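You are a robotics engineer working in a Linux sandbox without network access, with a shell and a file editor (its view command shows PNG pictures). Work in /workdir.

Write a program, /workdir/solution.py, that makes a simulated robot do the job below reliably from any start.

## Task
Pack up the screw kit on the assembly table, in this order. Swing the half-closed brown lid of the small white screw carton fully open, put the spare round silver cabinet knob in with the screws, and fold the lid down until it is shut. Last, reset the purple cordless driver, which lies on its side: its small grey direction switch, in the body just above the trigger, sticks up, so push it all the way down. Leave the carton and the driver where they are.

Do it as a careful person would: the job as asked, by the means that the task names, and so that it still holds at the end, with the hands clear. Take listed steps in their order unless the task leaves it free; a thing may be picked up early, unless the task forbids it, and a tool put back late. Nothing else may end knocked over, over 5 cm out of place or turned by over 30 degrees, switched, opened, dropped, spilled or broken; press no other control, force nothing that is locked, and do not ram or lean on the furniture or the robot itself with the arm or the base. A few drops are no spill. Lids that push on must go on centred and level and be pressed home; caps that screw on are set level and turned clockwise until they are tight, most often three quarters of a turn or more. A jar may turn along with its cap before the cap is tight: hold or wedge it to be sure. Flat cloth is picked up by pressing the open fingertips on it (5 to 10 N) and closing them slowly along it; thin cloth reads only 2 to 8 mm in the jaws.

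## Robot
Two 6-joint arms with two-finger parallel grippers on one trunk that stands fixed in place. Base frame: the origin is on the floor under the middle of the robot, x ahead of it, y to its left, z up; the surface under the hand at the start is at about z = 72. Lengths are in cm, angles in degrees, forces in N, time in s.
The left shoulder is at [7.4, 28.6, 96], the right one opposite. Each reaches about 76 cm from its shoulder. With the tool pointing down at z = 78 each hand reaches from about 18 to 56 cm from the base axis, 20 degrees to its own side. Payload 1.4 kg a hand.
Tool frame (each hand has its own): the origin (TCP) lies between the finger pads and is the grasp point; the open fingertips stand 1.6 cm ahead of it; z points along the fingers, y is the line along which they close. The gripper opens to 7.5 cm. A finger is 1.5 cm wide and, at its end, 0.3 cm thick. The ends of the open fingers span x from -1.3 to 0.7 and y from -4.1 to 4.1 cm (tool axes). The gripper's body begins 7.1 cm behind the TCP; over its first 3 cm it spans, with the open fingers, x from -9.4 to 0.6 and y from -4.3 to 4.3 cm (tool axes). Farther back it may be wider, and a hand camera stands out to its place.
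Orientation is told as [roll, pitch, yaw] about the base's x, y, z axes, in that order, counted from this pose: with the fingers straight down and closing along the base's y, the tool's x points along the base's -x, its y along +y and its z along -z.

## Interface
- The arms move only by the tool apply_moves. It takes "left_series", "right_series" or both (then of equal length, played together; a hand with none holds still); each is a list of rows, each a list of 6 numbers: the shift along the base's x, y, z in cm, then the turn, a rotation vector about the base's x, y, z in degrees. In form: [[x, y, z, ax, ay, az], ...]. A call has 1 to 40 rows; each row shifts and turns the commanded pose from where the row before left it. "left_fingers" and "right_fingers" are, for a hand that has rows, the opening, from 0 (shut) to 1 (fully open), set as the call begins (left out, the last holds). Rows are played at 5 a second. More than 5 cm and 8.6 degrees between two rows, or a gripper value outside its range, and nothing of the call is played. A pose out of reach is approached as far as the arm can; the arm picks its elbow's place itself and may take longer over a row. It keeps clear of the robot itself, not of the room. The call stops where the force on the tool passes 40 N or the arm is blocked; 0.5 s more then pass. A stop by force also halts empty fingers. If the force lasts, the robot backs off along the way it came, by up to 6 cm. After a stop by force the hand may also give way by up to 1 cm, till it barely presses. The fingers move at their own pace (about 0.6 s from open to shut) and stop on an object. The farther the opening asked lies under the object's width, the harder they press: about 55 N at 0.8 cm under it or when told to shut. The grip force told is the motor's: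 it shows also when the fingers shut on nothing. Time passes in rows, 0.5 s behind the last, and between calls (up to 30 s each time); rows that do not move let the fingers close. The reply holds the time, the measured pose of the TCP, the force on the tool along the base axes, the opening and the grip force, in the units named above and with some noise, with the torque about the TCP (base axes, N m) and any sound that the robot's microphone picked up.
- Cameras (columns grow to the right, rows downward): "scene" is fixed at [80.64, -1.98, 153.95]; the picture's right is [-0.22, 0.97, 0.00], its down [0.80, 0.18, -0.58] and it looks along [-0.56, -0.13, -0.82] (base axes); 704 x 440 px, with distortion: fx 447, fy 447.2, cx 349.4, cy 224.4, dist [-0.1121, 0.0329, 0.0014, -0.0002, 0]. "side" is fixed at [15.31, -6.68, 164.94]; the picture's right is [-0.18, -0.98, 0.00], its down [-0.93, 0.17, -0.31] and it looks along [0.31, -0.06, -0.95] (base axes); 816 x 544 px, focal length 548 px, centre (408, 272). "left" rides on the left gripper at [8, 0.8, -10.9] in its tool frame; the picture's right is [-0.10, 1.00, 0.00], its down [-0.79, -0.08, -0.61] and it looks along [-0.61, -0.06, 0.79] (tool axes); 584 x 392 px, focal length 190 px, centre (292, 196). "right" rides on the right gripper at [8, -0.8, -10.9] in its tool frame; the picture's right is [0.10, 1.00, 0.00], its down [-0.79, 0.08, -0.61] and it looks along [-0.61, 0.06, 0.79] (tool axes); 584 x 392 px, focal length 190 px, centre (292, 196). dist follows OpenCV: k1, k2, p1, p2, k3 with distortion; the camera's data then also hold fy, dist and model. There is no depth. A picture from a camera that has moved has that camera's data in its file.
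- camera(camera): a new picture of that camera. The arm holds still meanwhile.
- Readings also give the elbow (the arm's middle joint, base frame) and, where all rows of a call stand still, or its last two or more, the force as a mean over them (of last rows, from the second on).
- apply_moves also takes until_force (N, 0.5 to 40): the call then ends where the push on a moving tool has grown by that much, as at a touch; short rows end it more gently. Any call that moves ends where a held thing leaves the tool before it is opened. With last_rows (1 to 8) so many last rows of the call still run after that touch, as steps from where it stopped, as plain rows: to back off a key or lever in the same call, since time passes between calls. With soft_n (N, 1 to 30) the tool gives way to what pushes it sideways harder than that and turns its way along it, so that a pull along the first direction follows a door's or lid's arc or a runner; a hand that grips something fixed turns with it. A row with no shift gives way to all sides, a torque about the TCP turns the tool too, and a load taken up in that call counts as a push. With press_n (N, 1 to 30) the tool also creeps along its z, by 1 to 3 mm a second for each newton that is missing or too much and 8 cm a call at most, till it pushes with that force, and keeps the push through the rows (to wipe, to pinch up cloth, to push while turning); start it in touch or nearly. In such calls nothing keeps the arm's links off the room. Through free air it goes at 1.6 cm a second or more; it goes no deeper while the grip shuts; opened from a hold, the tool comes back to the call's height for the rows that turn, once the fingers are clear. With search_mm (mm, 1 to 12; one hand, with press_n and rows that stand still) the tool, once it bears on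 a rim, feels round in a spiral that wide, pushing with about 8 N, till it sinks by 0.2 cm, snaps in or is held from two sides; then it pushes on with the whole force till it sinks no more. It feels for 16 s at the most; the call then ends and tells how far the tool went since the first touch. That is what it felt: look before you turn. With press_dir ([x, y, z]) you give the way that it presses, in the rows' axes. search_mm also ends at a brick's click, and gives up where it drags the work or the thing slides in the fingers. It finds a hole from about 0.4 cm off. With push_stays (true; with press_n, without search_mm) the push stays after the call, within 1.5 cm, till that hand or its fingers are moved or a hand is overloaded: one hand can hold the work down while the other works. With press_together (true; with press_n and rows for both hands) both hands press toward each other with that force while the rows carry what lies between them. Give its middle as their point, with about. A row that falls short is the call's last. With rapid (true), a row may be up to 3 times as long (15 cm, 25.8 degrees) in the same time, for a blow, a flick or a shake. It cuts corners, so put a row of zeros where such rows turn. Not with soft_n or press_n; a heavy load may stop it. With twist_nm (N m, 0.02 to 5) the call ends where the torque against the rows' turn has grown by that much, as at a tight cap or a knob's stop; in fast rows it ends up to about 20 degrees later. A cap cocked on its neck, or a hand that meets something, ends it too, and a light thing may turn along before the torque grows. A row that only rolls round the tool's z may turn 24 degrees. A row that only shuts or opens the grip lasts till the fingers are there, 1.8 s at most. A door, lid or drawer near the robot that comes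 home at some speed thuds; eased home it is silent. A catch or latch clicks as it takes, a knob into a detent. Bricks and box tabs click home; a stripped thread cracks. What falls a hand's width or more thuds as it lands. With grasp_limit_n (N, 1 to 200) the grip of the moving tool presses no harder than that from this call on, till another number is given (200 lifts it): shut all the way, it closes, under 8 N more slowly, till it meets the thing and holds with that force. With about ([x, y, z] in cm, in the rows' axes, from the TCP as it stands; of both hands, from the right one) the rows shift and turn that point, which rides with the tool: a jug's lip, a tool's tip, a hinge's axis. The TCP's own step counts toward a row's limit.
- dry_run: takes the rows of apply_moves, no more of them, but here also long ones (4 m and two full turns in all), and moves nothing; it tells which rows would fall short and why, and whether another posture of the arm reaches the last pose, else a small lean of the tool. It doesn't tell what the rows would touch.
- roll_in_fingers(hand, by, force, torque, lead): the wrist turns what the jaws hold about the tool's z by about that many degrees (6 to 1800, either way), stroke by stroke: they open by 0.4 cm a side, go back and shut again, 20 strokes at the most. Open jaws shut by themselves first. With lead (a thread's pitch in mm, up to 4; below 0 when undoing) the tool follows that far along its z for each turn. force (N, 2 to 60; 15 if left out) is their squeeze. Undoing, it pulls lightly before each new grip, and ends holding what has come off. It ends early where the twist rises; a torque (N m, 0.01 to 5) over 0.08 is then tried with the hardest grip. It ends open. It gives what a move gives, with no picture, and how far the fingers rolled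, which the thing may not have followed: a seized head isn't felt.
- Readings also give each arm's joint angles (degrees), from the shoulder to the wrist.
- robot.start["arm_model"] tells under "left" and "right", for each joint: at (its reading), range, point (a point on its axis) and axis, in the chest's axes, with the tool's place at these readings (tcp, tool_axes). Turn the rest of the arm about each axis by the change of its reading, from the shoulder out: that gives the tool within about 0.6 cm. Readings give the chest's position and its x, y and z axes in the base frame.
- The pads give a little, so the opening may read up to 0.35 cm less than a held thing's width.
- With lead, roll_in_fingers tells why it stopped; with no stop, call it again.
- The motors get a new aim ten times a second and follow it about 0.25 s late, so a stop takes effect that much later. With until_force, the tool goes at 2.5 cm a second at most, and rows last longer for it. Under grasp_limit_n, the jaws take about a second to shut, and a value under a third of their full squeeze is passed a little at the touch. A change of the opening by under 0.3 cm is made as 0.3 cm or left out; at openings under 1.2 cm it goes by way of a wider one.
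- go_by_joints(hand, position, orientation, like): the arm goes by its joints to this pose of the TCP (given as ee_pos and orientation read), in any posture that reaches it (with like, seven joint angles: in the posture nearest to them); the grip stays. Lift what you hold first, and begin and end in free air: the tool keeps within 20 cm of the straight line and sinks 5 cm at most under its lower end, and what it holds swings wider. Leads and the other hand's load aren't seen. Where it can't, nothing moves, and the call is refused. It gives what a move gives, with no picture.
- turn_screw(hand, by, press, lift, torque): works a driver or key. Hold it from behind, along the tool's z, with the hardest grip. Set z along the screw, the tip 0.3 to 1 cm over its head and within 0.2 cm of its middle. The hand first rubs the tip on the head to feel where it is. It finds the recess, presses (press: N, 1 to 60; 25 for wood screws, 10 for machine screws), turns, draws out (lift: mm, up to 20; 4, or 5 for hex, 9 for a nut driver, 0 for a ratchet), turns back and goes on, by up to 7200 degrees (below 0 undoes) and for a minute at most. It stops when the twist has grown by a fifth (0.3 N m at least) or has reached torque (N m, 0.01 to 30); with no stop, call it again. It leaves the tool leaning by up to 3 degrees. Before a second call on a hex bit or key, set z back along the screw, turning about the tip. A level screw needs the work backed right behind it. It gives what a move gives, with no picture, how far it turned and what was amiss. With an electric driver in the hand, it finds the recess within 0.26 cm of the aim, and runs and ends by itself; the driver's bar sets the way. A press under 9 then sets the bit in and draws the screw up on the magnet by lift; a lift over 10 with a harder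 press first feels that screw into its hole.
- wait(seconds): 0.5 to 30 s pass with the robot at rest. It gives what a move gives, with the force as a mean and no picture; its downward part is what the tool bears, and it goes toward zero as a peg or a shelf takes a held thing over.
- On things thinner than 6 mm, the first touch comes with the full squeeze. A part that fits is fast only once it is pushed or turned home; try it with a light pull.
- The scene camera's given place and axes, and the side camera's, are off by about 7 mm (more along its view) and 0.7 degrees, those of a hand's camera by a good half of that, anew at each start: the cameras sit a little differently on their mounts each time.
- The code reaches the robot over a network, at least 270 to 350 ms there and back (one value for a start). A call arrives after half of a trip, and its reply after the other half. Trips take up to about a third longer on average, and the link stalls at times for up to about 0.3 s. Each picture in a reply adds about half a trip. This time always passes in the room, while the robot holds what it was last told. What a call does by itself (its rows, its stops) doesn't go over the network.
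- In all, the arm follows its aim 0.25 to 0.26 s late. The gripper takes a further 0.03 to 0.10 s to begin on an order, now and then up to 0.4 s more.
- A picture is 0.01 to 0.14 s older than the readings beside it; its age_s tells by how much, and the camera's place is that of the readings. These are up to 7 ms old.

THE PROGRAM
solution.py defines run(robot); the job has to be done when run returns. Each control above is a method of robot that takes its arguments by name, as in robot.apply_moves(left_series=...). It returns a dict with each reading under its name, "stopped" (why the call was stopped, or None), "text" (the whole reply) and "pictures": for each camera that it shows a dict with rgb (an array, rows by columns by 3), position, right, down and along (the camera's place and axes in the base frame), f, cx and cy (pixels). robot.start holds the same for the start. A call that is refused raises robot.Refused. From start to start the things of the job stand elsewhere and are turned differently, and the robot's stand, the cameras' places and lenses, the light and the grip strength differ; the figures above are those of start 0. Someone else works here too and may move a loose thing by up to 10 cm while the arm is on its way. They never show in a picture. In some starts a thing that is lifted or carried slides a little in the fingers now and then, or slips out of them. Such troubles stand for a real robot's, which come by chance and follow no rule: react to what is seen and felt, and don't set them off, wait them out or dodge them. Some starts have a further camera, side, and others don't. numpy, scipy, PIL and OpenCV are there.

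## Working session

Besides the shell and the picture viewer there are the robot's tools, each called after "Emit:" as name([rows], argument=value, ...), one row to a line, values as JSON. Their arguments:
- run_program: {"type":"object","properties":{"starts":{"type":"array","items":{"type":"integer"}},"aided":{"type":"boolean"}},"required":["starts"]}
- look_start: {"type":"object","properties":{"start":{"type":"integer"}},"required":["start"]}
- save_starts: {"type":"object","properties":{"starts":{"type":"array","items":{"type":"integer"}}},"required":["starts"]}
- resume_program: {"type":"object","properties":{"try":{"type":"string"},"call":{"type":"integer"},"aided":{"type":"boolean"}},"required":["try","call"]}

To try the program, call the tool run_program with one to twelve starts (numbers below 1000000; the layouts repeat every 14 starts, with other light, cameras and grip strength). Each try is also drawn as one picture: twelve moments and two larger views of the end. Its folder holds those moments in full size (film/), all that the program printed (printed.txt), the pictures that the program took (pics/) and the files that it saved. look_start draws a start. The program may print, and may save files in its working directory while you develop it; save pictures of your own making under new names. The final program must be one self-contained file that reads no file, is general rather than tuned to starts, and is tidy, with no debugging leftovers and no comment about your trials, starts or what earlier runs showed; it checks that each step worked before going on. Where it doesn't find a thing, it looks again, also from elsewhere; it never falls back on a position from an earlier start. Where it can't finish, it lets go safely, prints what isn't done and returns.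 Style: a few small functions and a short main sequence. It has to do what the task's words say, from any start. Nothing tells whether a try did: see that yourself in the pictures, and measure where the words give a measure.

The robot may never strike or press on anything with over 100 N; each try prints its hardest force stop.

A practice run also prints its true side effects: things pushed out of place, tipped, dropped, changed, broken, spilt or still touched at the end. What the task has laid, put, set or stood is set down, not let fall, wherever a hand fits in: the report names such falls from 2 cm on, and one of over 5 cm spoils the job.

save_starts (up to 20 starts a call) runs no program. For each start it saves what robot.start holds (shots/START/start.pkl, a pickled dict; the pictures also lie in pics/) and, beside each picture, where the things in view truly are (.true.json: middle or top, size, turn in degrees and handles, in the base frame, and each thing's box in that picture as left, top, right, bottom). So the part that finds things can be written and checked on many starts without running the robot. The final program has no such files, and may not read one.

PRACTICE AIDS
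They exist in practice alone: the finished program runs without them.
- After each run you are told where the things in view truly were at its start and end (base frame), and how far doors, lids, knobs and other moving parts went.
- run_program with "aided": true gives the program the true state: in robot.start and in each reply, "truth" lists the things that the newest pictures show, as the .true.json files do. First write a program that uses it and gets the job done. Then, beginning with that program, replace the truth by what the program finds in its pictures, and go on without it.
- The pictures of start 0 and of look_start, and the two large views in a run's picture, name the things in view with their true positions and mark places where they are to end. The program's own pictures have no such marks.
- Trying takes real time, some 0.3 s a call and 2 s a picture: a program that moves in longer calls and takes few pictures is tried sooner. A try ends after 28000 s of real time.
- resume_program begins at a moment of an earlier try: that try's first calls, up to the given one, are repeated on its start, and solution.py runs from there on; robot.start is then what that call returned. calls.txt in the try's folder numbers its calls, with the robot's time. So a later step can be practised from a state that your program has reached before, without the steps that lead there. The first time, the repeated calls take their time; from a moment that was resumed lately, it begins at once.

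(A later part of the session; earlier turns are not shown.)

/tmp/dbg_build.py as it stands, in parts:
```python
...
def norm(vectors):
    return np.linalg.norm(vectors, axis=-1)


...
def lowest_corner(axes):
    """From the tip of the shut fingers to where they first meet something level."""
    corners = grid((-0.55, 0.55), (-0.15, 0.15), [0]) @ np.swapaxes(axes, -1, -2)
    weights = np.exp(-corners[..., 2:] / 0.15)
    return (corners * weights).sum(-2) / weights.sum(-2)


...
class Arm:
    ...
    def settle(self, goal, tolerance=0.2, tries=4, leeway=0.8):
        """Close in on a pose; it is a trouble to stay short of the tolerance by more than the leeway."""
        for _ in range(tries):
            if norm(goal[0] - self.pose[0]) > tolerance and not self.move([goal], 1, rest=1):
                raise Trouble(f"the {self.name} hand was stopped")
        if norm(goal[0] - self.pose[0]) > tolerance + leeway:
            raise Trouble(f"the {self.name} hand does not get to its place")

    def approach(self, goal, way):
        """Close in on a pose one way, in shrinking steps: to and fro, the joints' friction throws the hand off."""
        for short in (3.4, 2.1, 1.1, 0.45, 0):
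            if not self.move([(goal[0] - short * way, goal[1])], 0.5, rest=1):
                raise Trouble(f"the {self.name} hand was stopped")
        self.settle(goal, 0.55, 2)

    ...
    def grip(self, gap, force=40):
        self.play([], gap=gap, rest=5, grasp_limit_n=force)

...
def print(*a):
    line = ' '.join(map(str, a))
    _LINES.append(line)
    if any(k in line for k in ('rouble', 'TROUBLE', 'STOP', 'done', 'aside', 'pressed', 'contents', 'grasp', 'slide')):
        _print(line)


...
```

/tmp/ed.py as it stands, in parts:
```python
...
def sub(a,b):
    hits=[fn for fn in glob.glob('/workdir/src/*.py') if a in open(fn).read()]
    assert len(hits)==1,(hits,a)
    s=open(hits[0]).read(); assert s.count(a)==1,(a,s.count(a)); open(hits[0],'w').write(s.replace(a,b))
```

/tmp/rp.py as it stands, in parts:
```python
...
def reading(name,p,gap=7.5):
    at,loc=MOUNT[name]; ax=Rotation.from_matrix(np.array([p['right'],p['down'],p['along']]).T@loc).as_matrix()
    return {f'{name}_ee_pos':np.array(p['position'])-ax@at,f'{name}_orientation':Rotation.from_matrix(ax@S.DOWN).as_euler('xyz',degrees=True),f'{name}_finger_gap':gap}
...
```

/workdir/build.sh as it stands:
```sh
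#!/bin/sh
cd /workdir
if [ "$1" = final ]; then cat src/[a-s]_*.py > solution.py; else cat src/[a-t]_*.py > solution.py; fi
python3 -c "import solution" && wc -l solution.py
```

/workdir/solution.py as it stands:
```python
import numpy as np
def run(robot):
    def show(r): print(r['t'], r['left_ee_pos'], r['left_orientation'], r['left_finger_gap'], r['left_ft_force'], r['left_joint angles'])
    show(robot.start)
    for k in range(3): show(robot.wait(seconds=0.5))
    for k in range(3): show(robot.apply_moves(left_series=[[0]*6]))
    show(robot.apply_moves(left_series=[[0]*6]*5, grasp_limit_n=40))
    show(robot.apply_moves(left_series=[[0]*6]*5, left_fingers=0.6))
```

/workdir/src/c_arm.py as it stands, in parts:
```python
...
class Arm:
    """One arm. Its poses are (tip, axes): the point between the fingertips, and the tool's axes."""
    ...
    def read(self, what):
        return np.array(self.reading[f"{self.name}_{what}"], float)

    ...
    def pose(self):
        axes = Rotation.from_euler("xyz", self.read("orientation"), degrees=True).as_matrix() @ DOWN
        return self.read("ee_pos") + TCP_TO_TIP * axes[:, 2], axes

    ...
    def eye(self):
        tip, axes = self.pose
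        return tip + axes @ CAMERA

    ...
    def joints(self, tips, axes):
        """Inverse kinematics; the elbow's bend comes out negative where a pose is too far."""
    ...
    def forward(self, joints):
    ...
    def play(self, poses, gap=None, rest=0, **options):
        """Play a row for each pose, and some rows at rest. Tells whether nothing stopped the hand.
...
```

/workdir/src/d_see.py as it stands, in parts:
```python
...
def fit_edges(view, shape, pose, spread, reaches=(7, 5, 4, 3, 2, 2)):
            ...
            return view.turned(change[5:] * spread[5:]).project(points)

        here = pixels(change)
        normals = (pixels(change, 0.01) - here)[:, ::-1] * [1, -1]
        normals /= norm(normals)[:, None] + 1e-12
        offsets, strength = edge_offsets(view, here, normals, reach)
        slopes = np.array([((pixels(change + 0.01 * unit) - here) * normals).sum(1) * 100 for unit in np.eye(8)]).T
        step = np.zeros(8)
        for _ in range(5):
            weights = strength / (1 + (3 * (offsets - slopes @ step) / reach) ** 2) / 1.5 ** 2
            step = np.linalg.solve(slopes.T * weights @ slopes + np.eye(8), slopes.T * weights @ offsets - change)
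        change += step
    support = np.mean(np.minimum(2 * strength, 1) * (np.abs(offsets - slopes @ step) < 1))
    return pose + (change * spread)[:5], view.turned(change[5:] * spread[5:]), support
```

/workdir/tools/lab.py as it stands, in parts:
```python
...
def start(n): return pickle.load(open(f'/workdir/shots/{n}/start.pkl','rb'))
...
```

```bash
cd /workdir; grep -n "moves\|MOVES" -A6 src/t_dbg.py | head -70; cat /tmp/dl.py | head -20; cat src/a_geom.py
```

```text
5:LOG, MOVES = [], []
6-TRUTH = {}
7-_print, _LINES = print, []
8-
9-
10-def print(*a):
11-    line = ' '.join(map(str, a))
--
99:    MOVES.append(dict(step=_STEP[-1], arm=self.name, n=len(poses), goal=poses[-1] if poses else None, pose=self.pose, gap=self.gap, F=self.read('ft_force'), t=r['t'], stopped=r['stopped'], joints=self.read('joint angles'), options=options, grip=float(self.read('grasp_force')), text=r['text']))
100-    if _TRACE and _STEP[-1] in _TRACE and self.pose[0][2] < 92:
101-        q = self.robot._r.camera(camera=_TRACE_CAM if _TRACE_CAM in self.robot.start['pictures'] else 'scene')
102-        T = {t['name']: t for t in q.get('truth', [])}
103-        c = T.get('open screw carton')
104:        MOVES[-1]['truth'] = c and (c['centre'], c['yaw'], c['tilt'], T.get('carton lid', {}).get('now'))
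105-    return ok
106-
107-
108-def _new_route(self, *a):
109-    return _route(self, *a)
110-
--
234:        pickle.dump(MOVES, open('moves.pkl', 'wb'))
235-
236-
237-_hover, _hold = hover_over_knob, check_hold
238-
239-
240-def hover_over_knob(bench, *a):
from rp import *
class Rb:
    def camera(s,camera): return {'pictures':{camera:s.p}}
def bench(start,aug=None):
    r=Rb(); r.start=dict(start); r.start['pictures']={n:(aug(p,n) if aug else p) for n,p in start['pictures'].items()}; return S.Bench(r)
def vw(b,e,aug=None):
    name=e['name']; b.robot.p=aug(e['pic'],name) if aug else e['pic']
    if name in b.hand_cameras:
        hc=b.hand_cameras[name]; arm=hc.arm; tip,axes=e['pose']
        arm.reading={f'{name}_ee_pos':tip-1.6*axes[:,2],f'{name}_orientation':Rotation.from_matrix(axes@S.DOWN).as_euler('xyz',degrees=True),f'{name}_finger_gap':e['gap']}
        arm.held=np.zeros(3) if e['loaded'] else None; arm.twist=hc.twist=e['twist']; hc.learnt=e['wobble']<2.5
    return b.view(name)
def runs(pat='*'):
    for f in sorted(glob.glob(f'/tmp/ds/{pat}.pkl')): yield (os.path.basename(f)[:-4],*pickle.load(open(f,'rb')))
"""Pack up the screw kit: open the carton, put the knob in, shut the lid, reset the driver's switch.

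Lengths are in cm and angles in degrees. Things are modelled as convex parts, which serve both to
find them in the pictures and to keep the hands clear of them.
"""
import copy
from collections import namedtuple
from functools import partial
from itertools import product

import cv2
import numpy as np
from scipy import ndimage
from scipy.optimize import least_squares
from scipy.spatial import ConvexHull
from scipy.spatial.transform import Rotation

TABLE = 72.0
X, Y, Z = np.eye(3)
DOWN = np.diag([-1.0, 1.0, -1.0])


class Trouble(Exception):
    """A step cannot go on as planned."""


def turn(vector):
    """Rotation matrices of rotation vectors."""
    vector = np.asarray(vector, float)
    matrices = Rotation.from_rotvec(vector.reshape(-1, 3), degrees=True).as_matrix()
    return matrices.reshape(vector.shape + (3,))


def about(axis, angle):
    return turn(np.asarray(angle, float)[..., None] * axis)


def polar(angle):
    """The sine and the cosine of an angle."""
    return np.sin(np.radians(angle)), np.cos(np.radians(angle))


def norm(vectors):
    return np.linalg.norm(vectors, axis=-1)


def grid(*axes):
    return np.array(list(product(*axes)), float)
```

```bash
cd /workdir; cat src/a_geom.py src/b_model.py src/c_arm.py > solution.py; cat >> solution.py <<'E'

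def run(robot):
    np.set_printoptions(precision=2, suppress=True)
    import pickle
    robot.start.setdefault("arm_model", pickle.load(open('/workdir/runs/071_start303/start.pkl','rb'))["arm_model"]) if False else None
    arm = Arm.__new__(Arm); arm.robot, arm.name, arm.reading = robot, 'left', robot.start
    arm.base = np.array([BX, BY, 0]); arm.side = 1; arm.twist = np.eye(3)
    def show():
        q = arm.joints(*arm.pose); tip, axes = arm.forward(q)
        tips, ax = arm.forward(q + 0.1 * np.eye(6))
        spin = Rotation.from_matrix(ax @ axes.T).as_rotvec()
        tcp = tips - 1.6 * ax[:, :, 2] - (tip - 1.6 * axes[:, 2])
        tau = (tcp @ arm.read('ft_force') / 100 + spin @ arm.read('wrist_torque')) / np.radians(0.1)
        print(arm.reading['t'], arm.pose[0], arm.gap, 'F', arm.read('ft_force'), 'T', arm.read('wrist_torque'), 'tau', tau, 'q', q)
        return q, tau
    show()
    arm.play([], rest=3); q, tau = show()
    arm.play([], rest=5, gap=3.6, grasp_limit_n=40); show()
    for j, d in [(1, -0.3)] * 5 + [(1, 0.3)] * 6:
        q = arm.joints(*arm.pose)
        a, b = arm.forward(q), arm.forward(q + d * np.eye(6)[j])
        arm.play([(arm.pose[0] + b[0] - a[0], b[1] @ a[1].T @ arm.pose[1])], rest=2); show()
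E
python3 - <<'E'
import pickle,glob,numpy as np
import os
print(os.listdir('/workdir/runs/071_start303'))
s=pickle.load(open(glob.glob('/workdir/shots/*/start.pkl')[0],'rb'))
print(s['arm_model']['left']['point'][0], s['chest position'])
E
```

```text
['film', 'calls.txt', 'solution.py', 'debug.txt', 'printed.txt', 'moves.pkl', 'pics', 'log.pkl', 'film.png']
[6.0, 30.0, -4.09] [0.0, -0.01, 96.0]
```

```bash
cd /workdir; python3 - <<'E'
import pickle,glob,numpy as np
for f in sorted(glob.glob('/workdir/shots/*/start.pkl'))[:6]:
    s=pickle.load(open(f,'rb')); print(s['arm_model']['left']['point'][0], s['chest position'])
E
sed -i 's/BX, BY/6.0, 30.0/' solution.py
```

```text
[6.0, 30.0, -4.09] [-0.01, 0.01, 96.0]
[6.0, 30.0, -4.09] [0.02, 0.01, 96.0]
[6.0, 30.0, -4.09] [-0.01, 0.01, 95.98]
[6.0, 30.0, -4.09] [0.01, -0.01, 96.0]
[6.0, 30.0, -4.09] [-0.01, -0.01, 96.0]
[6.0, 30.0, -4.09] [-0.0, 0.0, 96.0]
```

Emit:
resume_program(try="071_start303", call=18)

```text
start 303: the program ran to its end; ended at 76 s after 13 calls; force stops 0; side effects: none; picture: runs/075_start303/film.png
truly, at the start (base frame, cm): carton lid middle [55.8, 2.9, 83.1], turned to 39.8 degrees (shut 0.0, open 170.0); cabinet knob middle [66.5, 9.6, 73.3], turned 90.0 degrees; open screw carton middle [55.9, 2.1, 75.7], turned 95.0 degrees; cordless driver direction switch middle [62.2, -16.0, 75.5], slid to 0.8 (shut 0.0, open 0.8); carcass screw middle [51.7, 0.4, 72.8], turned 101.0 degrees; carcass screw middle [53.9, 1.1, 72.8], turned 96.0 degrees; carcass screw middle [55.6, 3.4, 72.8], turned 93.0 degrees; carcass screw middle [58.1, 1.3, 72.8], turned 100.0 degrees; carcass screw middle [60.2, 3.4, 72.8], turned 102.0 degrees
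truly, at the end (base frame, cm): carton lid middle [55.8, 2.9, 83.1], turned to 39.8 degrees (shut 0.0, open 170.0); cabinet knob middle [66.5, 9.6, 73.3], turned 91.0 degrees; open screw carton middle [55.9, 2.1, 75.7], turned 95.0 degrees; cordless driver direction switch middle [62.2, -16.0, 75.5], slid to 0.8 (shut 0.0, open 0.8); driver bit middle [72.5, 12.5, 72.3], turned 138.0 degrees; carcass screw middle [58.1, 1.3, 72.8], turned 100.0 degrees; carcass screw middle [55.6, 3.4, 72.8], turned 93.0 degrees; carcass screw middle [53.9, 1.1, 72.8], turned 96.0 degrees; tape measure middle [75.9, 21.1, 73.7], turned 130.0 degrees; carcass screw middle [51.7, 0.4, 72.8], turned 101.0 degrees; cordless driver middle [63.4, -19.2, 75.2], turned -18.0 degrees; cordless driver chuck middle [74.5, -16.5, 74.9], turned to -0.0 degrees (shut 0.0, open 360.0); cordless driver trigger middle [64.4, -18.4, 75.1], slid to -0.0 (shut 0.0, open 0.8); battery pack middle [59.0, -29.8, 75.7], turned -18.0 degrees; battery release button middle [64.5, -31.8, 75.7], turned to -0.0 degrees (shut 0.0, open 10.0)
truly, parts that move: carton lid turns from 0 (shut) to 170 (open) degrees: 39.8 at the start, 39.8 to 39.8 on the way, 39.8 at the end; cordless driver direction switch slides from 0 (shut) to 8 (open) mm: 8 at the start, 8 to 8 on the way, 8 at the end; cordless driver chuck turns from 0 (shut) to 360 (open) degrees: -0 at the start, -0 to -0 on the way, -0 at the end; cordless driver trigger slides from 0 (shut) to 8 (open) mm: -0 at the start, -0 to -0 on the way, -0 at the end; battery release button turns from 0 (shut) to 10 (open) degrees: -0 at the start, -0 to -0 on the way, -0 at the end
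55.8 [67.22  8.47 75.29] 5.2 F [-9.4  2.5  1.4] T [-0.03 -0.08 -0.05] tau [-0.48  0.96  1.94  1.78 -0.38  0.17] q [-14.52  75.92  25.92  39.52 -23.03 -23.8 ]
57.2 [67.23  8.47 75.29] 5.2 F [-10.3   3.    1.2] T [-0.03 -0.11 -0.06] tau [-0.37  1.25  2.25  1.98 -0.36  0.16] q [-14.56  75.83  26.11  39.36 -22.92 -23.75]
59.5 [67.03  8.45 74.46] 3.5 F [ 7.9 -1.8 -0.2] T [ 0.04  0.03 -0.04] tau [ 0.51 -1.49 -2.01 -1.64  0.29 -0.23] q [-14.59  77.28  24.67  40.23 -23.04 -23.89]
60.9 [67.03  8.43 74.91] 3.5 F [-5.5  2.1  0.2] T [-0.01 -0.03 -0.03] tau [ 0.1   1.01  1.42  1.17 -0.1   0.08] q [-14.62  76.59  25.1   40.34 -22.97 -23.81]
62.3 [66.99  8.4  74.63] 3.5 F [ 3.  -0.5 -1. ] T [-0.01  0.01 -0.08] tau [ 0.24  0.01 -0.43 -0.52  0.11 -0.13] q [-14.71  76.71  25.45  39.88 -22.75 -23.82]
63.8 [66.99  8.48 74.53] 3.5 F [11.3 -2.3 -1.5] T [ 0.    0.02 -0.03] tau [ 0.92 -1.4  -2.49 -2.23  0.47 -0.31] q [-14.65  76.68  25.76  39.59 -22.73 -23.79]
65.2 [67.26  8.35 75.31] 3.5 F [-4.5  1.5 -0.7] T [ 0.03 -0.04 -0.05] tau [-0.08  1.33  1.45  1.04 -0.07  0.03] q [-14.7   76.13  25.4   39.8  -22.72 -23.79]
66.7 [67.28  8.36 75.55] 3.5 F [-6.   2.5  0.2] T [ 0.01 -0.08 -0.01] tau [ 0.26  1.05  1.51  1.24 -0.04  0.07] q [-14.69  75.98  25.16  40.2  -22.73 -23.81]
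68.1 [67.26  8.38 75.17] 3.5 F [ 7.7 -1.3 -2.2] T [0.   0.01 0.01] tau [ 0.82 -0.17 -1.21 -1.36  0.43 -0.2 ] q [-14.69  76.43  25.07  39.94 -22.7  -23.84]
69.6 [67.04  8.38 75.08] 3.5 F [-7.9  1.9  1.2] T [-0.02 -0.04 -0.04] tau [-0.53  0.83  1.64  1.52 -0.34  0.16] q [-14.71  76.19  25.57  40.07 -22.8  -23.83]
71.0 [66.93  8.43 74.49] 3.5 F [-4.3  1.   0.3] T [-0.05 -0.04 -0.01] tau [-0.3   0.66  1.01  0.84 -0.2   0.1 ] q [-14.73  76.45  26.32  39.23 -22.65 -23.8 ]
72.5 [66.93  8.42 74.6 ] 3.5 F [-6.2  2.   0.5] T [-0.02 -0.04  0.  ] tau [-0.08  0.97  1.5   1.26 -0.16  0.13] q [-14.71  76.44  26.08  39.53 -22.75 -23.83]
73.9 [66.93  8.44 74.35] 3.5 F [-4.6  0.8  0.6] T [ 0.01 -0.04  0.  ] tau [-0.47  0.55  0.99  0.87 -0.21  0.1 ] q [-14.72  76.59  26.36  39.05 -22.66 -23.81]
75.3 [66.85  8.43 74.41] 3.5 F [-5.8  1.8  0.5] T [-0.02 -0.03 -0.01] tau [-0.13  0.9   1.4   1.19 -0.17  0.12] q [-14.75  76.69  25.84  39.81 -22.64 -23.83]
```

```bash
cd /tmp; cat ed.py; python3 - <<'E'
from ed import sub
sub("""        tips = spot + axes @ [0.35, 0, 1] * [1, 1, 0] - lowest_corner(axes) * Z
""","""        tips = spot + axes @ [0.35, 0, 1] * [1, 1, 0] - lowest_corner(axes) * Z
        if not lying:  # Leaning fingers reach deeper, or they would squeeze the round head out ahead of them.
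            tips += 0.55 * norm(axes[:, None, :2, 2]) * axes[:, :, 2]
""")
E
cd /workdir; ./build.sh; sed 's/range(5)/range(7)/' /tmp/rep.txt >> solution.py
```

```text
import re,glob
def sub(a,b):
    hits=[fn for fn in glob.glob('/workdir/src/*.py') if a in open(fn).read()]
    assert len(hits)==1,(hits,a)
    s=open(hits[0]).read(); assert s.count(a)==1,(a,s.count(a)); open(hits[0],'w').write(s.replace(a,b))
1766 solution.py
```

Emit:
run_program(starts=[303,309,331,359], aided=true)

```text
start 303: the program ran to its end; ended at 392 s after 143 calls; force stops 0; side effects: none; picture: runs/076_start303/film.png
truly, at the start (base frame, cm): carton lid middle [55.8, 2.9, 83.1], turned to 39.8 degrees (shut 0.0, open 170.0); cabinet knob middle [66.5, 9.6, 73.3], turned 90.0 degrees; open screw carton middle [55.9, 2.1, 75.7], turned 95.0 degrees; cordless driver direction switch middle [62.2, -16.0, 75.5], slid to 0.8 (shut 0.0, open 0.8); carcass screw middle [51.7, 0.4, 72.8], turned 101.0 degrees; carcass screw middle [53.9, 1.1, 72.8], turned 96.0 degrees; carcass screw middle [55.6, 3.4, 72.8], turned 93.0 degrees; carcass screw middle [58.1, 1.3, 72.8], turned 100.0 degrees; carcass screw middle [60.2, 3.4, 72.8], turned 102.0 degrees
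truly, at the end (base frame, cm): carton lid middle [55.8, 2.9, 83.1], turned to 39.8 degrees (shut 0.0, open 170.0); cabinet knob middle [61.5, 11.7, 73.3], turned 92.0 degrees; open screw carton middle [55.9, 2.1, 75.7], turned 95.0 degrees; cordless driver direction switch middle [62.2, -16.0, 75.5], slid to 0.8 (shut 0.0, open 0.8)
truly, parts that move: carton lid turns from 0 (shut) to 170 (open) degrees: 39.8 at the start, 39.8 to 39.8 on the way, 39.8 at the end; cordless driver direction switch slides from 0 (shut) to 8 (open) mm: 8 at the start, 8 to 8 on the way, 8 at the end; cordless driver trigger slides from 0 (shut) to 8 (open) mm: -0 at the start, -0 to -0 on the way, -0 at the end; cordless driver chuck turns from 0 (shut) to 360 (open) degrees: -0 at the start, -0 to -0 on the way, -0 at the end; battery release button turns from 0 (shut) to 10 (open) degrees: -0 at the start, -0 to -0 on the way, -0 at the end
   grasp left gap 5.2 bank -0.29 slant 31 [-11.  80.  22.  53. -19. 113.]
   grasp left gap 5.1 bank -0.32 slant 33 [-12.  77.  29.  46. -19. 113.]
   grasp left gap 5.1 bank -0.14 slant 28 [ -7.  75.  32.  57. -23. 110.]
  STOP left stopped in row 7 (left hand): the held thing left the tool; the commanded pose is now the measured one | []
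   grasp left gap 5.2 bank -0.06 slant 30 [ -6.  79.  25.  64. -28. 108.]
   grasp left gap 5.2 bank -0.10 slant 26 [ -8.  75.  31.  60. -23. 110.]
   grasp left gap 5.1 bank -0.06 slant 30 [ -7.  78.  26.  63. -28. 108.]
   grasp left gap 5.1 bank -0.06 slant 25 [ -9.  77.  26.  66. -22. 110.]
done ['-0:1.61>1.61 t1', '-0:1.64>1.64 t14', 'the knob is not in the fingers', '-0:1.64>1.64 t2', '-0:1.62>1.62 t1', '-0:1.62>1.62 t1', '-0:1.62>1.62 t3']

start 309: the program ran to its end; ended at 414 s after 148 calls; force stops 0; side effects: none; picture: runs/076_start309/film.png
truly, at the start (base frame, cm): carton lid middle [51.9, 4.5, 83.1], turned to 39.8 degrees (shut 0.0, open 170.0); cabinet knob middle [69.2, -0.9, 73.3], turned -121.0 degrees; open screw carton middle [51.8, 3.7, 75.7], turned 80.0 degrees; cordless driver direction switch middle [67.2, -16.0, 75.5], slid to 0.8 (shut 0.0, open 0.8); carcass screw middle [47.4, 3.1, 72.8], turned 87.0 degrees; carcass screw middle [53.7, 2.4, 72.8], turned 86.0 degrees; carcass screw middle [56.3, 3.9, 72.8], turned 87.0 degrees; battery pack middle [64.0, -29.7, 75.7], turned -18.0 degrees
truly, at the end (base frame, cm): carton lid middle [51.9, 4.5, 83.1], turned to 39.8 degrees (shut 0.0, open 170.0); cabinet knob middle [67.8, -1.9, 73.3], turned -125.0 degrees; open screw carton middle [51.8, 3.7, 75.7], turned 80.0 degrees; cordless driver direction switch middle [67.2, -16.0, 75.5], slid to 0.8 (shut 0.0, open 0.8)
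truly, parts that move: carton lid turns from 0 (shut) to 170 (open) degrees: 39.8 at the start, 39.8 to 39.8 on the way, 39.8 at the end; cordless driver direction switch slides from 0 (shut) to 8 (open) mm: 8 at the start, 8 to 8 on the way, 8 at the end; cordless driver trigger slides from 0 (shut) to 8 (open) mm: -0 at the start, -0 to -0 on the way, -0 at the end; cordless driver chuck turns from 0 (shut) to 360 (open) degrees: -0 at the start, -0 to -0 on the way, -0 at the end; battery release button turns from 0 (shut) to 10 (open) degrees: -0 at the start, -0 to -0 on the way, -0 at the end
   grasp right gap 5.2 bank 0.14 slant 55 [ 24.  84.  21.  20.   1. -10.]
   grasp right gap 5.1 bank -0.23 slant 55 [25. 84. 22. 19.  5. 20.]
   grasp right gap 5.1 bank 0.21 slant 55 [ 24.  81.  27.  17.   1. -14.]
   grasp right gap 5.1 bank 0.21 slant 53 [ 24.  83.  22.  23.   1. -14.]
   grasp right gap 5.2 bank -0.02 slant 53 [24. 80. 28. 19.  6.  6.]
   grasp right gap 5.1 bank -0.02 slant 51 [23. 82. 22. 26. 12. 11.]
   grasp right gap 5.1 bank -0.02 slant 51 [23. 82. 22. 26. 12. 11.]
done ['0:1.61>1.61 t2', '0:1.50>1.50 t5', '0:1.57>1.61 t16', '0:1.54>1.54 t7', '0:1.65>1.65 t2', '0:1.65>1.65 t3', '0:1.61>1.61 t4']

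start 331: the program ran to its end; ended at 357 s after 133 calls; force stops 0; side effects: none; picture: runs/076_start331/film.png
truly, at the start (base frame, cm): carton lid middle [55.8, 2.9, 83.1], turned to 39.8 degrees (shut 0.0, open 170.0); cabinet knob middle [66.5, 9.6, 73.3], turned 90.0 degrees; open screw carton middle [55.9, 2.1, 75.7], turned 95.0 degrees; cordless driver direction switch middle [62.2, -16.0, 75.5], slid to 0.8 (shut 0.0, open 0.8); carcass screw middle [51.7, 0.4, 72.8], turned 101.0 degrees; carcass screw middle [53.9, 1.1, 72.8], turned 96.0 degrees; carcass screw middle [55.6, 3.4, 72.8], turned 93.0 degrees; battery pack middle [59.0, -29.7, 75.7], turned -18.0 degrees; cordless driver middle [63.5, -19.2, 75.2], turned -18.0 degrees; carcass screw middle [58.1, 1.3, 72.8], turned 100.0 degrees; cordless driver trigger middle [64.4, -18.3, 75.1], slid to -0.0 (shut 0.0, open 0.8)
truly, at the end (base frame, cm): carton lid middle [55.8, 2.9, 83.1], turned to 39.8 degrees (shut 0.0, open 170.0); cabinet knob middle [63.4, 16.7, 73.3], turned 89.0 degrees; open screw carton middle [55.9, 2.1, 75.7], turned 95.0 degrees; cordless driver direction switch middle [62.2, -16.0, 75.5], slid to 0.8 (shut 0.0, open 0.8)
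truly, parts that move: carton lid turns from 0 (shut) to 170 (open) degrees: 39.8 at the start, 39.8 to 39.8 on the way, 39.8 at the end; cordless driver direction switch slides from 0 (shut) to 8 (open) mm: 8 at the start, 8 to 8 on the way, 8 at the end; cordless driver trigger slides from 0 (shut) to 8 (open) mm: -0 at the start, -0 to -0 on the way, -0 at the end; cordless driver chuck turns from 0 (shut) to 360 (open) degrees: -0 at the start, -0 to -0 on the way, -0 at the end; battery release button turns from 0 (shut) to 10 (open) degrees: -0 at the start, -0 to -0 on the way, -0 at the end
   grasp left gap 5.2 bank -0.06 slant 25 [ -2.  76.  28.  65. -22. 110.]
   grasp left gap 5.2 bank -0.06 slant 25 [ -2.  76.  27.  65. -22. 110.]
   grasp left gap 5.1 bank -0.06 slant 30 [ -2.  78.  27.  63. -28. 108.]
   grasp left gap 5.4 bank -0.06 slant 25 [ -3.  77.  26.  66. -22. 110.]
   grasp left gap 5.1 bank -0.10 slant 26 [ -4.  74.  33.  60. -23. 110.]
   grasp left gap 5.1 bank -0.10 slant 26 [ -3.  75.  31.  60. -23. 110.]
   grasp left gap 5.1 bank -0.10 slant 26 [ -4.  75.  30.  61. -23. 110.]
done ['-0:1.65>1.65 t2', '0:1.65>1.65 t5', '-0:1.67>1.67 t3', '0:1.67>1.65 t3', '0:1.65>1.65 t0', '0:1.61>1.61 t1', '0:1.65>1.65 t0']

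start 359: the program ran to its end; ended at 332 s after 115 calls; force stops 0; side effects: none; picture: runs/076_start359/film.png
truly, at the start (base frame, cm): carton lid middle [55.8, 2.9, 83.1], turned to 39.8 degrees (shut 0.0, open 170.0); cabinet knob middle [66.5, 9.6, 73.3], turned 90.0 degrees; open screw carton middle [55.9, 2.1, 75.7], turned 95.0 degrees; cordless driver direction switch middle [62.2, -16.0, 75.5], slid to 0.8 (shut 0.0, open 0.8); carcass screw middle [53.9, 1.1, 72.8], turned 96.0 degrees; battery pack middle [59.0, -29.7, 75.7], turned -18.0 degrees; cordless driver middle [63.5, -19.2, 75.2], turned -18.0 degrees; carcass screw middle [58.1, 1.3, 72.8], turned 100.0 degrees; cordless driver trigger middle [64.4, -18.3, 75.1], slid to -0.0 (shut 0.0, open 0.8)
truly, at the end (base frame, cm): carton lid middle [55.8, 2.9, 83.1], turned to 39.8 degrees (shut 0.0, open 170.0); cabinet knob middle [71.0, 8.1, 73.3], turned 142.0 degrees; open screw carton middle [55.9, 2.1, 75.7], turned 95.0 degrees; cordless driver direction switch middle [62.2, -16.0, 75.5], slid to 0.8 (shut 0.0, open 0.8)
truly, parts that move: carton lid turns from 0 (shut) to 170 (open) degrees: 39.8 at the start, 39.8 to 39.8 on the way, 39.8 at the end; cordless driver direction switch slides from 0 (shut) to 8 (open) mm: 8 at the start, 8 to 8 on the way, 8 at the end; cordless driver trigger slides from 0 (shut) to 8 (open) mm: -0 at the start, -0 to -0 on the way, -0 at the end; cordless driver chuck turns from 0 (shut) to 360 (open) degrees: -0 at the start, -0 to -0 on the way, -0 at the end; battery release button turns from 0 (shut) to 10 (open) degrees: -0 at the start, -0 to -0 on the way, -0 at the end
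   grasp left gap 5.2 bank -0.03 slant 44 [-14.  76.  26.  39. -23. -24.]
   grasp left gap 5.1 bank 0.03 slant 50 [-14.  76.  29.  32. -29. -30.]
   grasp left gap 5.1 bank -0.39 slant 38 [-12.  79.  28.  40. -19. 113.]
   grasp left gap 5.1 bank 0.08 slant 54 [-13.  80.  23.  32. -35. -35.]
   grasp left gap 5.4 bank -0.24 slant 45 [-17.  76.  28.  31.  -7.  13.]
  STOP left stopped in row 7 (left hand): the held thing left the tool; the commanded pose is now the measured one | []
   grasp left gap 5.2 bank 0.03 slant 42 [-14.  76.  26.  39. -17. -22.]
   grasp left gap 5.2 bank -0.11 slant 53 [-16.  79.  27.  23. -12.  -2.]
done ['the knob is not in the fingers', '-0:1.67>1.67 t2', '-0:1.58>1.58 t4', '-0:1.67>1.67 t2', 'the knob is not in the fingers', 'the knob is not in the fingers', '-0:1.62>1.62 t2']
```

```bash
cd /workdir; ./build.sh; cat > /tmp/gp.py <<'E'
import pickle, sys, numpy as np
np.set_printoptions(precision=2, suppress=True)
for d in sys.argv[1:]:
    print('==', d)
    M=pickle.load(open(f'/workdir/runs/{d}/moves.pkl','rb'))
    for i,m in enumerate(M):
        if m['step']=='pick_knob' and m['n']==0 and 'grasp_limit_n' in m['options']:
            p=M[i-1]; g=p['goal']; ax=g[1]
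            print(f"t{m['t']:.0f}", 'before', (p['pose'][0]-g[0]), 'after', (m['pose'][0]-g[0]), 'tool', (m['pose'][0]-g[0])@ax, f"gap {m['gap']:.2f} next {M[i+1]['gap']:.2f}", 'F', p['F'].round(0), m['F'].round(0), M[i+1]['stopped'] and 'STOP')
E
python3 /tmp/gp.py 076_start359 076_start303 076_start309; grep -n "knob \[" runs/076_start359/debug.txt | cut -c1-130
```

```text
1766 solution.py
== 076_start359
t46 before [-0.03  0.02 -0.18] after [-0.16  0.04 -0.78] tool [ 0.64 -0.07  0.46] gap 0.00 next 0.00 F [-10.   2.   1.] [ 5. -0. -0.] None
t81 before [-0.2  -0.01 -0.02] after [ 0.01 -0.1   0.15] tool [-0.17 -0.05 -0.03] gap 1.67 next 1.67 F [-11.   3.   3.] [-4.  2.  1.] None
t130 before [ 0.08  0.1  -0.03] after [ 0.48 -0.21  0.58] tool [ 0.45 -0.61 -0.16] gap 1.58 next 1.58 F [-10.   2.   2.] [-8.  1.  2.] None
t178 before [ 0.   -0.03 -0.1 ] after [ 0.03 -0.27  0.24] tool [-0.35 -0.09  0.05] gap 1.67 next 1.67 F [-12.   3.   2.] [-1.  0.  2.] None
t226 before [0.04 0.02 0.09] after [ 0.3  -0.21  0.53] tool [-0.58 -0.26 -0.11] gap 1.58 next 0.07 F [-10.   2.   1.] [-6.  3.  2.] STOP
t270 before [-0.07 -0.01 -0.26] after [-0.32 -0.01 -1.01] tool [ 0.84 -0.25  0.58] gap 0.00 next 0.00 F [-12.   3.   2.] [ 7. -2. -1.] None
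t306 before [ 0.15  0.21 -0.08] after [ 0.43 -0.15  0.48] tool [-0.66  0.01  0.06] gap 1.62 next 1.62 F [-17.   4.   3.] [-0. -0.  1.] None
== 076_start303
t46 before [-0.15 -0.1  -0.01] after [ 0.12 -0.25  0.28] tool [ 0.35 -0.14 -0.1 ] gap 1.61 next 1.61 F [ 3. -0.  1.] [-7.  2.  2.] None
t96 before [-0.08  0.06 -0.19] after [ 0.26 -0.34  0.51] tool [ 0.53 -0.35 -0.19] gap 1.64 next 1.64 F [-7.  1.  1.] [-5.  1.  2.] None
t177 before [-0.16  0.03  0.11] after [-0.05 -0.13  0.14] tool [ 0.17  0.06 -0.08] gap 1.64 next 0.00 F [-8.  2.  2.] [-9.  1.  2.] STOP
t220 before [-0.18 -0.08 -0.21] after [ 0.07 -0.27  0.08] tool [ 0.28 -0.03  0.07] gap 1.64 next 1.64 F [-1.  1.  0.] [11. -0. -0.] None
t267 before [-0.2   0.03 -0.34] after [ 0.03 -0.22  0.05] tool [0.22 0.01 0.05] gap 1.62 next 1.62 F [-9.  2.  1.] [-5.  0.  2.] None
t314 before [-0.13 -0.06  0.22] after [ 0.07 -0.1   0.16] tool [ 0.18 -0.07 -0.08] gap 1.62 next 1.62 F [-8.  1.  2.] [-2.  1. -0.] None
t364 before [-0.07  0.1  -0.37] after [ 0.16 -0.15 -0.  ] tool [ 0.15 -0.14  0.08] gap 1.62 next 1.62 F [ 3. -0.  0.] [ 9. -0.  1.] None
== 076_start309
t43 before [-0.05  0.01  0.13] after [0.16 0.07 0.18] tool [-0.24  0.04  0.04] gap 1.61 next 1.61 F [-7. -4.  3.] [1. 1. 1.] None
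t99 before [-0.09 -0.01  0.01] after [-0.05  0.1   0.1 ] tool [-0.12  0.08 -0.05] gap 1.50 next 1.50 F [-5. -2.  2.] [-0. -1.  1.] None
t153 before [-0.19 -0.14 -0.3 ] after [ 0.21 -0.23 -0.02] tool [-0.11 -0.28  0.09] gap 1.61 next 1.57 F [-8. -3.  2.] [-6. -4.  4.] None
t210 before [-0.04 -0.05 -0.03] after [ 0.11  0.01 -0.03] tool [-0.05 -0.02  0.11] gap 1.54 next 1.54 F [-9. -3.  2.] [ 4.  2. -0.] None
t267 before [-0.02  0.03  0.02] after [0.02 0.12 0.09] tool [-0.12  0.09  0.01] gap 1.65 next 1.65 F [-8. -4.  3.] [1. 0. 1.] None
t324 before [-0.    0.   -0.01] after [0.08 0.17 0.09] tool [-0.17  0.08  0.07] gap 1.65 next 1.65 F [-8. -4.  2.] [-1. -0.  1.] None
t379 before [ 0.09 -0.07 -0.07] after [ 0.27  0.16 -0.07] tool [-0.14 -0.05  0.29] gap 1.61 next 1.61 F [-9. -5.  3.] [-1. -1.  0.] None
4:  #1 scene knob [67.  10.3 72.   0.1 -0. ] c0.66 e1.00 err [ 0.5  0.7 -0.   0.1 -0. ]
8:  #3 left knob [67.9  9.1 72.  -0.   0. ] c0.70 e1.00 err [ 1.4 -0.5  0.  -0.   0. ]
9:  #4 left knob [66.8  9.3 73.3  0.1 -0. ] c0.68 e1.00 err [ 0.3 -0.3  1.3  0.1 -0. ]
14:  #5 left knob [67.8  8.2 73.3  0.3 -0. ] c0.69 e1.00 err [ 0.2 -0.6  1.3  0.3 -0. ]
15:  #6 left knob [67.8  8.6 73.4 -0.4 -0. ] c0.66 e1.00 err [ 0.2 -0.2  1.4 -0.4 -0. ]
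25:  #8 left knob [68.2  7.7 73.5  0.  -0. ] c0.79 e1.00 err [ 0.1 -0.7  1.5  0.  -0. ]
35:  #10 left knob [68.5  7.6 73.4  0.1 -0. ] c0.64 e1.00 err [ 0.1 -0.5  1.4  0.1 -0. ]
45:  #12 left knob [68.3  7.4 73.5 -0.  -0. ] c0.68 e0.97 err [ 0.1 -0.8  1.5 -0.  -0. ]
53:  #13 scene knob [67.9 11.6 72.   0.1 -0. ] c0.66 e1.00 err [ 0.6  0.7 -0.   0.1 -0. ]
56:  #14 left knob [67.1 10.  73.5  0.1 -0. ] c0.70 e1.00 err [-0.2 -0.9  1.5  0.1 -0. ]
57:  #15 left knob [67.7 10.6 73.3  0.3 -0. ] c0.69 e1.00 err [ 0.4 -0.3  1.3  0.3 -0. ]
62:  #16 left knob [71.2  7.4 73.1 -0.1 -0. ] c0.63 e1.00 err [ 0.5 -0.8  1.1 -0.1 -0. ]
63:  #17 left knob [70.8  7.3 73.8  0.1 -0. ] c0.65 e0.93 err [ 0.1 -0.9  1.8  0.1 -0. ]
```

```bash
cd /tmp; python3 - <<'E'
from ed import sub
sub("""    arm.approach(poses[2], poses[2][1][:, 2])
    arm.grip(0)
""","""    arm.approach(poses[2], poses[2][1][:, 2])
    arm.grip(NEAR_GAP)  # The first closing jolts the arm's joints on, so the hand's place is set right once more.
    arm.settle(poses[2], 0.55, 2)
    arm.grip(0)
""")
sub("GRASP_GAP = 5.2\n","GRASP_GAP, NEAR_GAP = 5.2, 3.6\n")
E
cd /workdir; ./build.sh; sed 's/range(5)/range(7)/' /tmp/rep.txt >> solution.py
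cat > /tmp/gp.py <<'E'
import pickle, sys, numpy as np
np.set_printoptions(precision=2, suppress=True)
for d in sys.argv[1:]:
    print('==', d)
    M=pickle.load(open(f'/workdir/runs/{d}/moves.pkl','rb'))
    g=None
    for i,m in enumerate(M):
        if m['step']=='pick_knob' and m['n']==0 and 'grasp_limit_n' in m['options']:
            p=M[i-1]; g=p['goal'] or g; ax=g[1]
            print(f"t{m['t']:.0f}", 'before', (p['pose'][0]-g[0]), 'after', (m['pose'][0]-g[0]), 'tool', (m['pose'][0]-g[0])@ax, f"gap {m['gap']:.2f} next {M[i+1]['gap']:.2f}", 'F', p['F'].round(0), m['F'].round(0), M[i+1]['stopped'] and 'STOP')
E
```

```text
1768 solution.py
```

Emit:
run_program(starts=[303,359,345], aided=true)

```text
start 303: the program ran to its end; ended at 495 s after 101 calls; force stops 0; side effects: cabinet knob was let fall 2 cm into its place; picture: runs/077_start303/film.png
truly, at the start (base frame, cm): carton lid middle [55.8, 2.9, 83.1], turned to 39.8 degrees (shut 0.0, open 170.0); cabinet knob middle [66.5, 9.6, 73.3], turned 90.0 degrees; open screw carton middle [55.9, 2.1, 75.7], turned 95.0 degrees; cordless driver direction switch middle [62.2, -16.0, 75.5], slid to 0.8 (shut 0.0, open 0.8); carcass screw middle [51.7, 0.4, 72.8], turned 101.0 degrees; carcass screw middle [53.9, 1.1, 72.8], turned 96.0 degrees; carcass screw middle [55.6, 3.4, 72.8], turned 93.0 degrees; carcass screw middle [58.1, 1.3, 72.8], turned 100.0 degrees; carcass screw middle [60.2, 3.4, 72.8], turned 102.0 degrees
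truly, at the end (base frame, cm): carton lid middle [56.4, 1.2, 79.6], turned to -0.0 degrees (shut 0.0, open 170.0); cabinet knob middle [66.2, 3.9, 73.3], turned 93.0 degrees; open screw carton middle [56.3, 1.7, 75.7], turned 96.0 degrees; cordless driver direction switch middle [62.2, -16.0, 75.5], slid to 0.8 (shut 0.0, open 0.8)
truly, parts that move: carton lid turns from 0 (shut) to 170 (open) degrees: 39.8 at the start, -0 to 39.8 on the way, -0 at the end; cordless driver direction switch slides from 0 (shut) to 8 (open) mm: 8 at the start, 8 to 8 on the way, 8 at the end; cordless driver trigger slides from 0 (shut) to 8 (open) mm: -0 at the start, -0 to -0 on the way, -0 at the end; cordless driver chuck turns from 0 (shut) to 360 (open) degrees: -0 at the start, -0 to -0 on the way, -0 at the end; battery release button turns from 0 (shut) to 10 (open) degrees: -0 at the start, -0 to -0 on the way, -0 at the end
   grasp left gap 5.2 bank -0.29 slant 31 [-11.  80.  21.  53. -19. 113.]
  STOP left stopped in row 5 (left hand): the held thing left the tool; the commanded pose is now the measured one | []
  STOP left stopped in row 7 (left hand): the held thing left the tool; the commanded pose is now the measured one | []
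slide_knob 95.5
   grasp left gap 7.5 bank 0.33 slant 48 [-24.  74.  30.  28. -11. -36.]
  STOP left stopped in row 4 (left hand): the arm was blocked (hand on something outside); the commanded pose is now the measured one | []
slide_knob 206.5
   grasp left gap 7.5 bank 0.42 slant 52 [-23.  73.  35.  23. -16. -46.]
  STOP left stopped in row 9 (left hand): the arm was blocked (hand on something outside); the commanded pose is now the measured one | []
slide_knob 277.9
   grasp left gap 7.5 bank 0.49 slant 53 [-25.  68.  45.  14. -10. -45.]
  STOP left stopped in row 10 (left hand): the arm was blocked (hand on something outside); the commanded pose is now the measured one | []
slide_knob 349.1
   grasp left gap 7.5 bank 0.22 slant 51 [-22.  73.  35.  22. -12. -27.]
  STOP left stopped in row 5 (left hand): the arm was blocked (hand on something outside); the commanded pose is now the measured one | []
slide_knob 421.5
   grasp left gap 7.5 bank 0.42 slant 52 [-23.  73.  34.  23. -16. -46.]
  STOP left stopped in row 6 (left hand): the arm was blocked (hand on something outside); the commanded pose is now the measured one | []
done ['the knob is not in the fingers', 'no hand can take the knob', 'the left hand was stopped', 'the left hand was stopped', 'the left hand was stopped', 'the left hand was stopped', 'the left hand was stopped']

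start 359: the program ran to its end; ended at 396 s after 154 calls; force stops 0; side effects: none; picture: runs/077_start359/film.png
truly, at the start (base frame, cm): carton lid middle [55.8, 2.9, 83.1], turned to 39.8 degrees (shut 0.0, open 170.0); cabinet knob middle [66.5, 9.6, 73.3], turned 90.0 degrees; open screw carton middle [55.9, 2.1, 75.7], turned 95.0 degrees; cordless driver direction switch middle [62.2, -16.0, 75.5], slid to 0.8 (shut 0.0, open 0.8); carcass screw middle [53.9, 1.1, 72.8], turned 96.0 degrees; battery pack middle [59.0, -29.7, 75.7], turned -18.0 degrees; cordless driver middle [63.5, -19.2, 75.2], turned -18.0 degrees; carcass screw middle [58.1, 1.3, 72.8], turned 100.0 degrees; cordless driver trigger middle [64.4, -18.3, 75.1], slid to -0.0 (shut 0.0, open 0.8)
truly, at the end (base frame, cm): carton lid middle [55.8, 2.9, 83.1], turned to 39.8 degrees (shut 0.0, open 170.0); cabinet knob middle [67.0, 9.2, 73.3], turned 90.0 degrees; open screw carton middle [55.9, 2.1, 75.7], turned 95.0 degrees; cordless driver direction switch middle [62.2, -16.0, 75.5], slid to 0.8 (shut 0.0, open 0.8)
truly, parts that move: carton lid turns from 0 (shut) to 170 (open) degrees: 39.8 at the start, 39.8 to 39.8 on the way, 39.8 at the end; cordless driver direction switch slides from 0 (shut) to 8 (open) mm: 8 at the start, 8 to 8 on the way, 8 at the end; cordless driver trigger slides from 0 (shut) to 8 (open) mm: -0 at the start, -0 to -0 on the way, -0 at the end; cordless driver chuck turns from 0 (shut) to 360 (open) degrees: -0 at the start, -0 to -0 on the way, -0 at the end; battery release button turns from 0 (shut) to 10 (open) degrees: -0 at the start, -0 to -0 on the way, -0 at the end
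   grasp left gap 5.2 bank -0.03 slant 44 [-14.  76.  26.  39. -23. -24.]
   grasp left gap 5.4 bank -0.32 slant 33 [-11.  77.  29.  46. -19. 113.]
   grasp left gap 5.4 bank -0.32 slant 33 [-11.  78.  27.  47. -19. 113.]
   grasp left gap 5.1 bank -0.32 slant 33 [-11.  78.  27.  47. -19. 113.]
   grasp left gap 5.2 bank 0.03 slant 44 [-15.  78.  23.  40. -23. -28.]
   grasp left gap 5.1 bank -0.32 slant 33 [-11.  78.  27.  47. -19. 113.]
   grasp left gap 5.1 bank -0.32 slant 33 [-11.  78.  28.  46. -19. 113.]
done ['-0:1.67>1.67 t5', '-0:1.66>1.66 t14', '-0:1.62>1.62 t15', '-0:1.66>1.66 t11', 'the left hand does not get to its place', '-0:1.64>1.64 t1', '-0:1.64>1.64 t11', '-0:1.66>1.66 t6']

start 345: the program ran to its end; ended at 366 s after 137 calls; force stops 0; side effects: none; picture: runs/077_start345/film.png
truly, at the start (base frame, cm): carton lid middle [55.8, 2.9, 83.1], turned to 39.8 degrees (shut 0.0, open 170.0); cabinet knob middle [66.5, 9.6, 73.3], turned 90.0 degrees; open screw carton middle [55.9, 2.1, 75.7], turned 95.0 degrees; cordless driver direction switch middle [62.2, -16.0, 75.5], slid to 0.8 (shut 0.0, open 0.8); carcass screw middle [51.7, 0.4, 72.8], turned 101.0 degrees; carcass screw middle [53.9, 1.1, 72.8], turned 96.0 degrees; carcass screw middle [55.6, 3.4, 72.8], turned 93.0 degrees; carcass screw middle [58.1, 1.3, 72.8], turned 100.0 degrees; carcass screw middle [60.2, 3.4, 72.8], turned 102.0 degrees
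truly, at the end (base frame, cm): carton lid middle [55.9, 2.7, 82.9], turned to 36.4 degrees (shut 0.0, open 170.0); cabinet knob middle [68.9, 6.7, 73.3], turned 113.0 degrees; open screw carton middle [55.9, 2.1, 75.7], turned 95.0 degrees; cordless driver direction switch middle [62.2, -16.0, 75.5], slid to 0.8 (shut 0.0, open 0.8)
truly, parts that move: carton lid turns from 0 (shut) to 170 (open) degrees: 39.8 at the start, 36.4 to 39.8 on the way, 36.4 at the end; cordless driver direction switch slides from 0 (shut) to 8 (open) mm: 8 at the start, 8 to 8 on the way, 8 at the end; cordless driver trigger slides from 0 (shut) to 8 (open) mm: -0 at the start, -0 to -0 on the way, -0 at the end; cordless driver chuck turns from 0 (shut) to 360 (open) degrees: -0 at the start, -0 to -0 on the way, -0 at the end
   grasp left gap 5.2 bank -0.03 slant 44 [-14.  77.  25.  40. -23. -24.]
   grasp left gap 5.1 bank 0.03 slant 44 [-15.  77.  24.  40. -23. -28.]
   grasp left gap 5.1 bank 0.03 slant 50 [-14.  78.  25.  34. -29. -29.]
   grasp left gap 5.1 bank -0.36 slant 35 [-12.  82.  21.  47. -19. 113.]
   grasp left gap 5.1 bank 0.08 slant 54 [-13.  80.  24.  32. -35. -35.]
   grasp left gap 5.1 bank -0.24 slant 45 [-18.  77.  27.  32.  -7.  13.]
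   grasp left gap 5.1 bank -0.30 slant 48 [-17.  78.  26.  29. -13.  12.]
done ['-0:1.62>1.62 t6', 'the knob is not in the fingers', '-0:1.66>1.66 t2', '-0:1.62>1.62 t16', '-0:1.66>1.66 t1', '-0:1.66>1.66 t13', '-0:1.66>1.66 t16']
```

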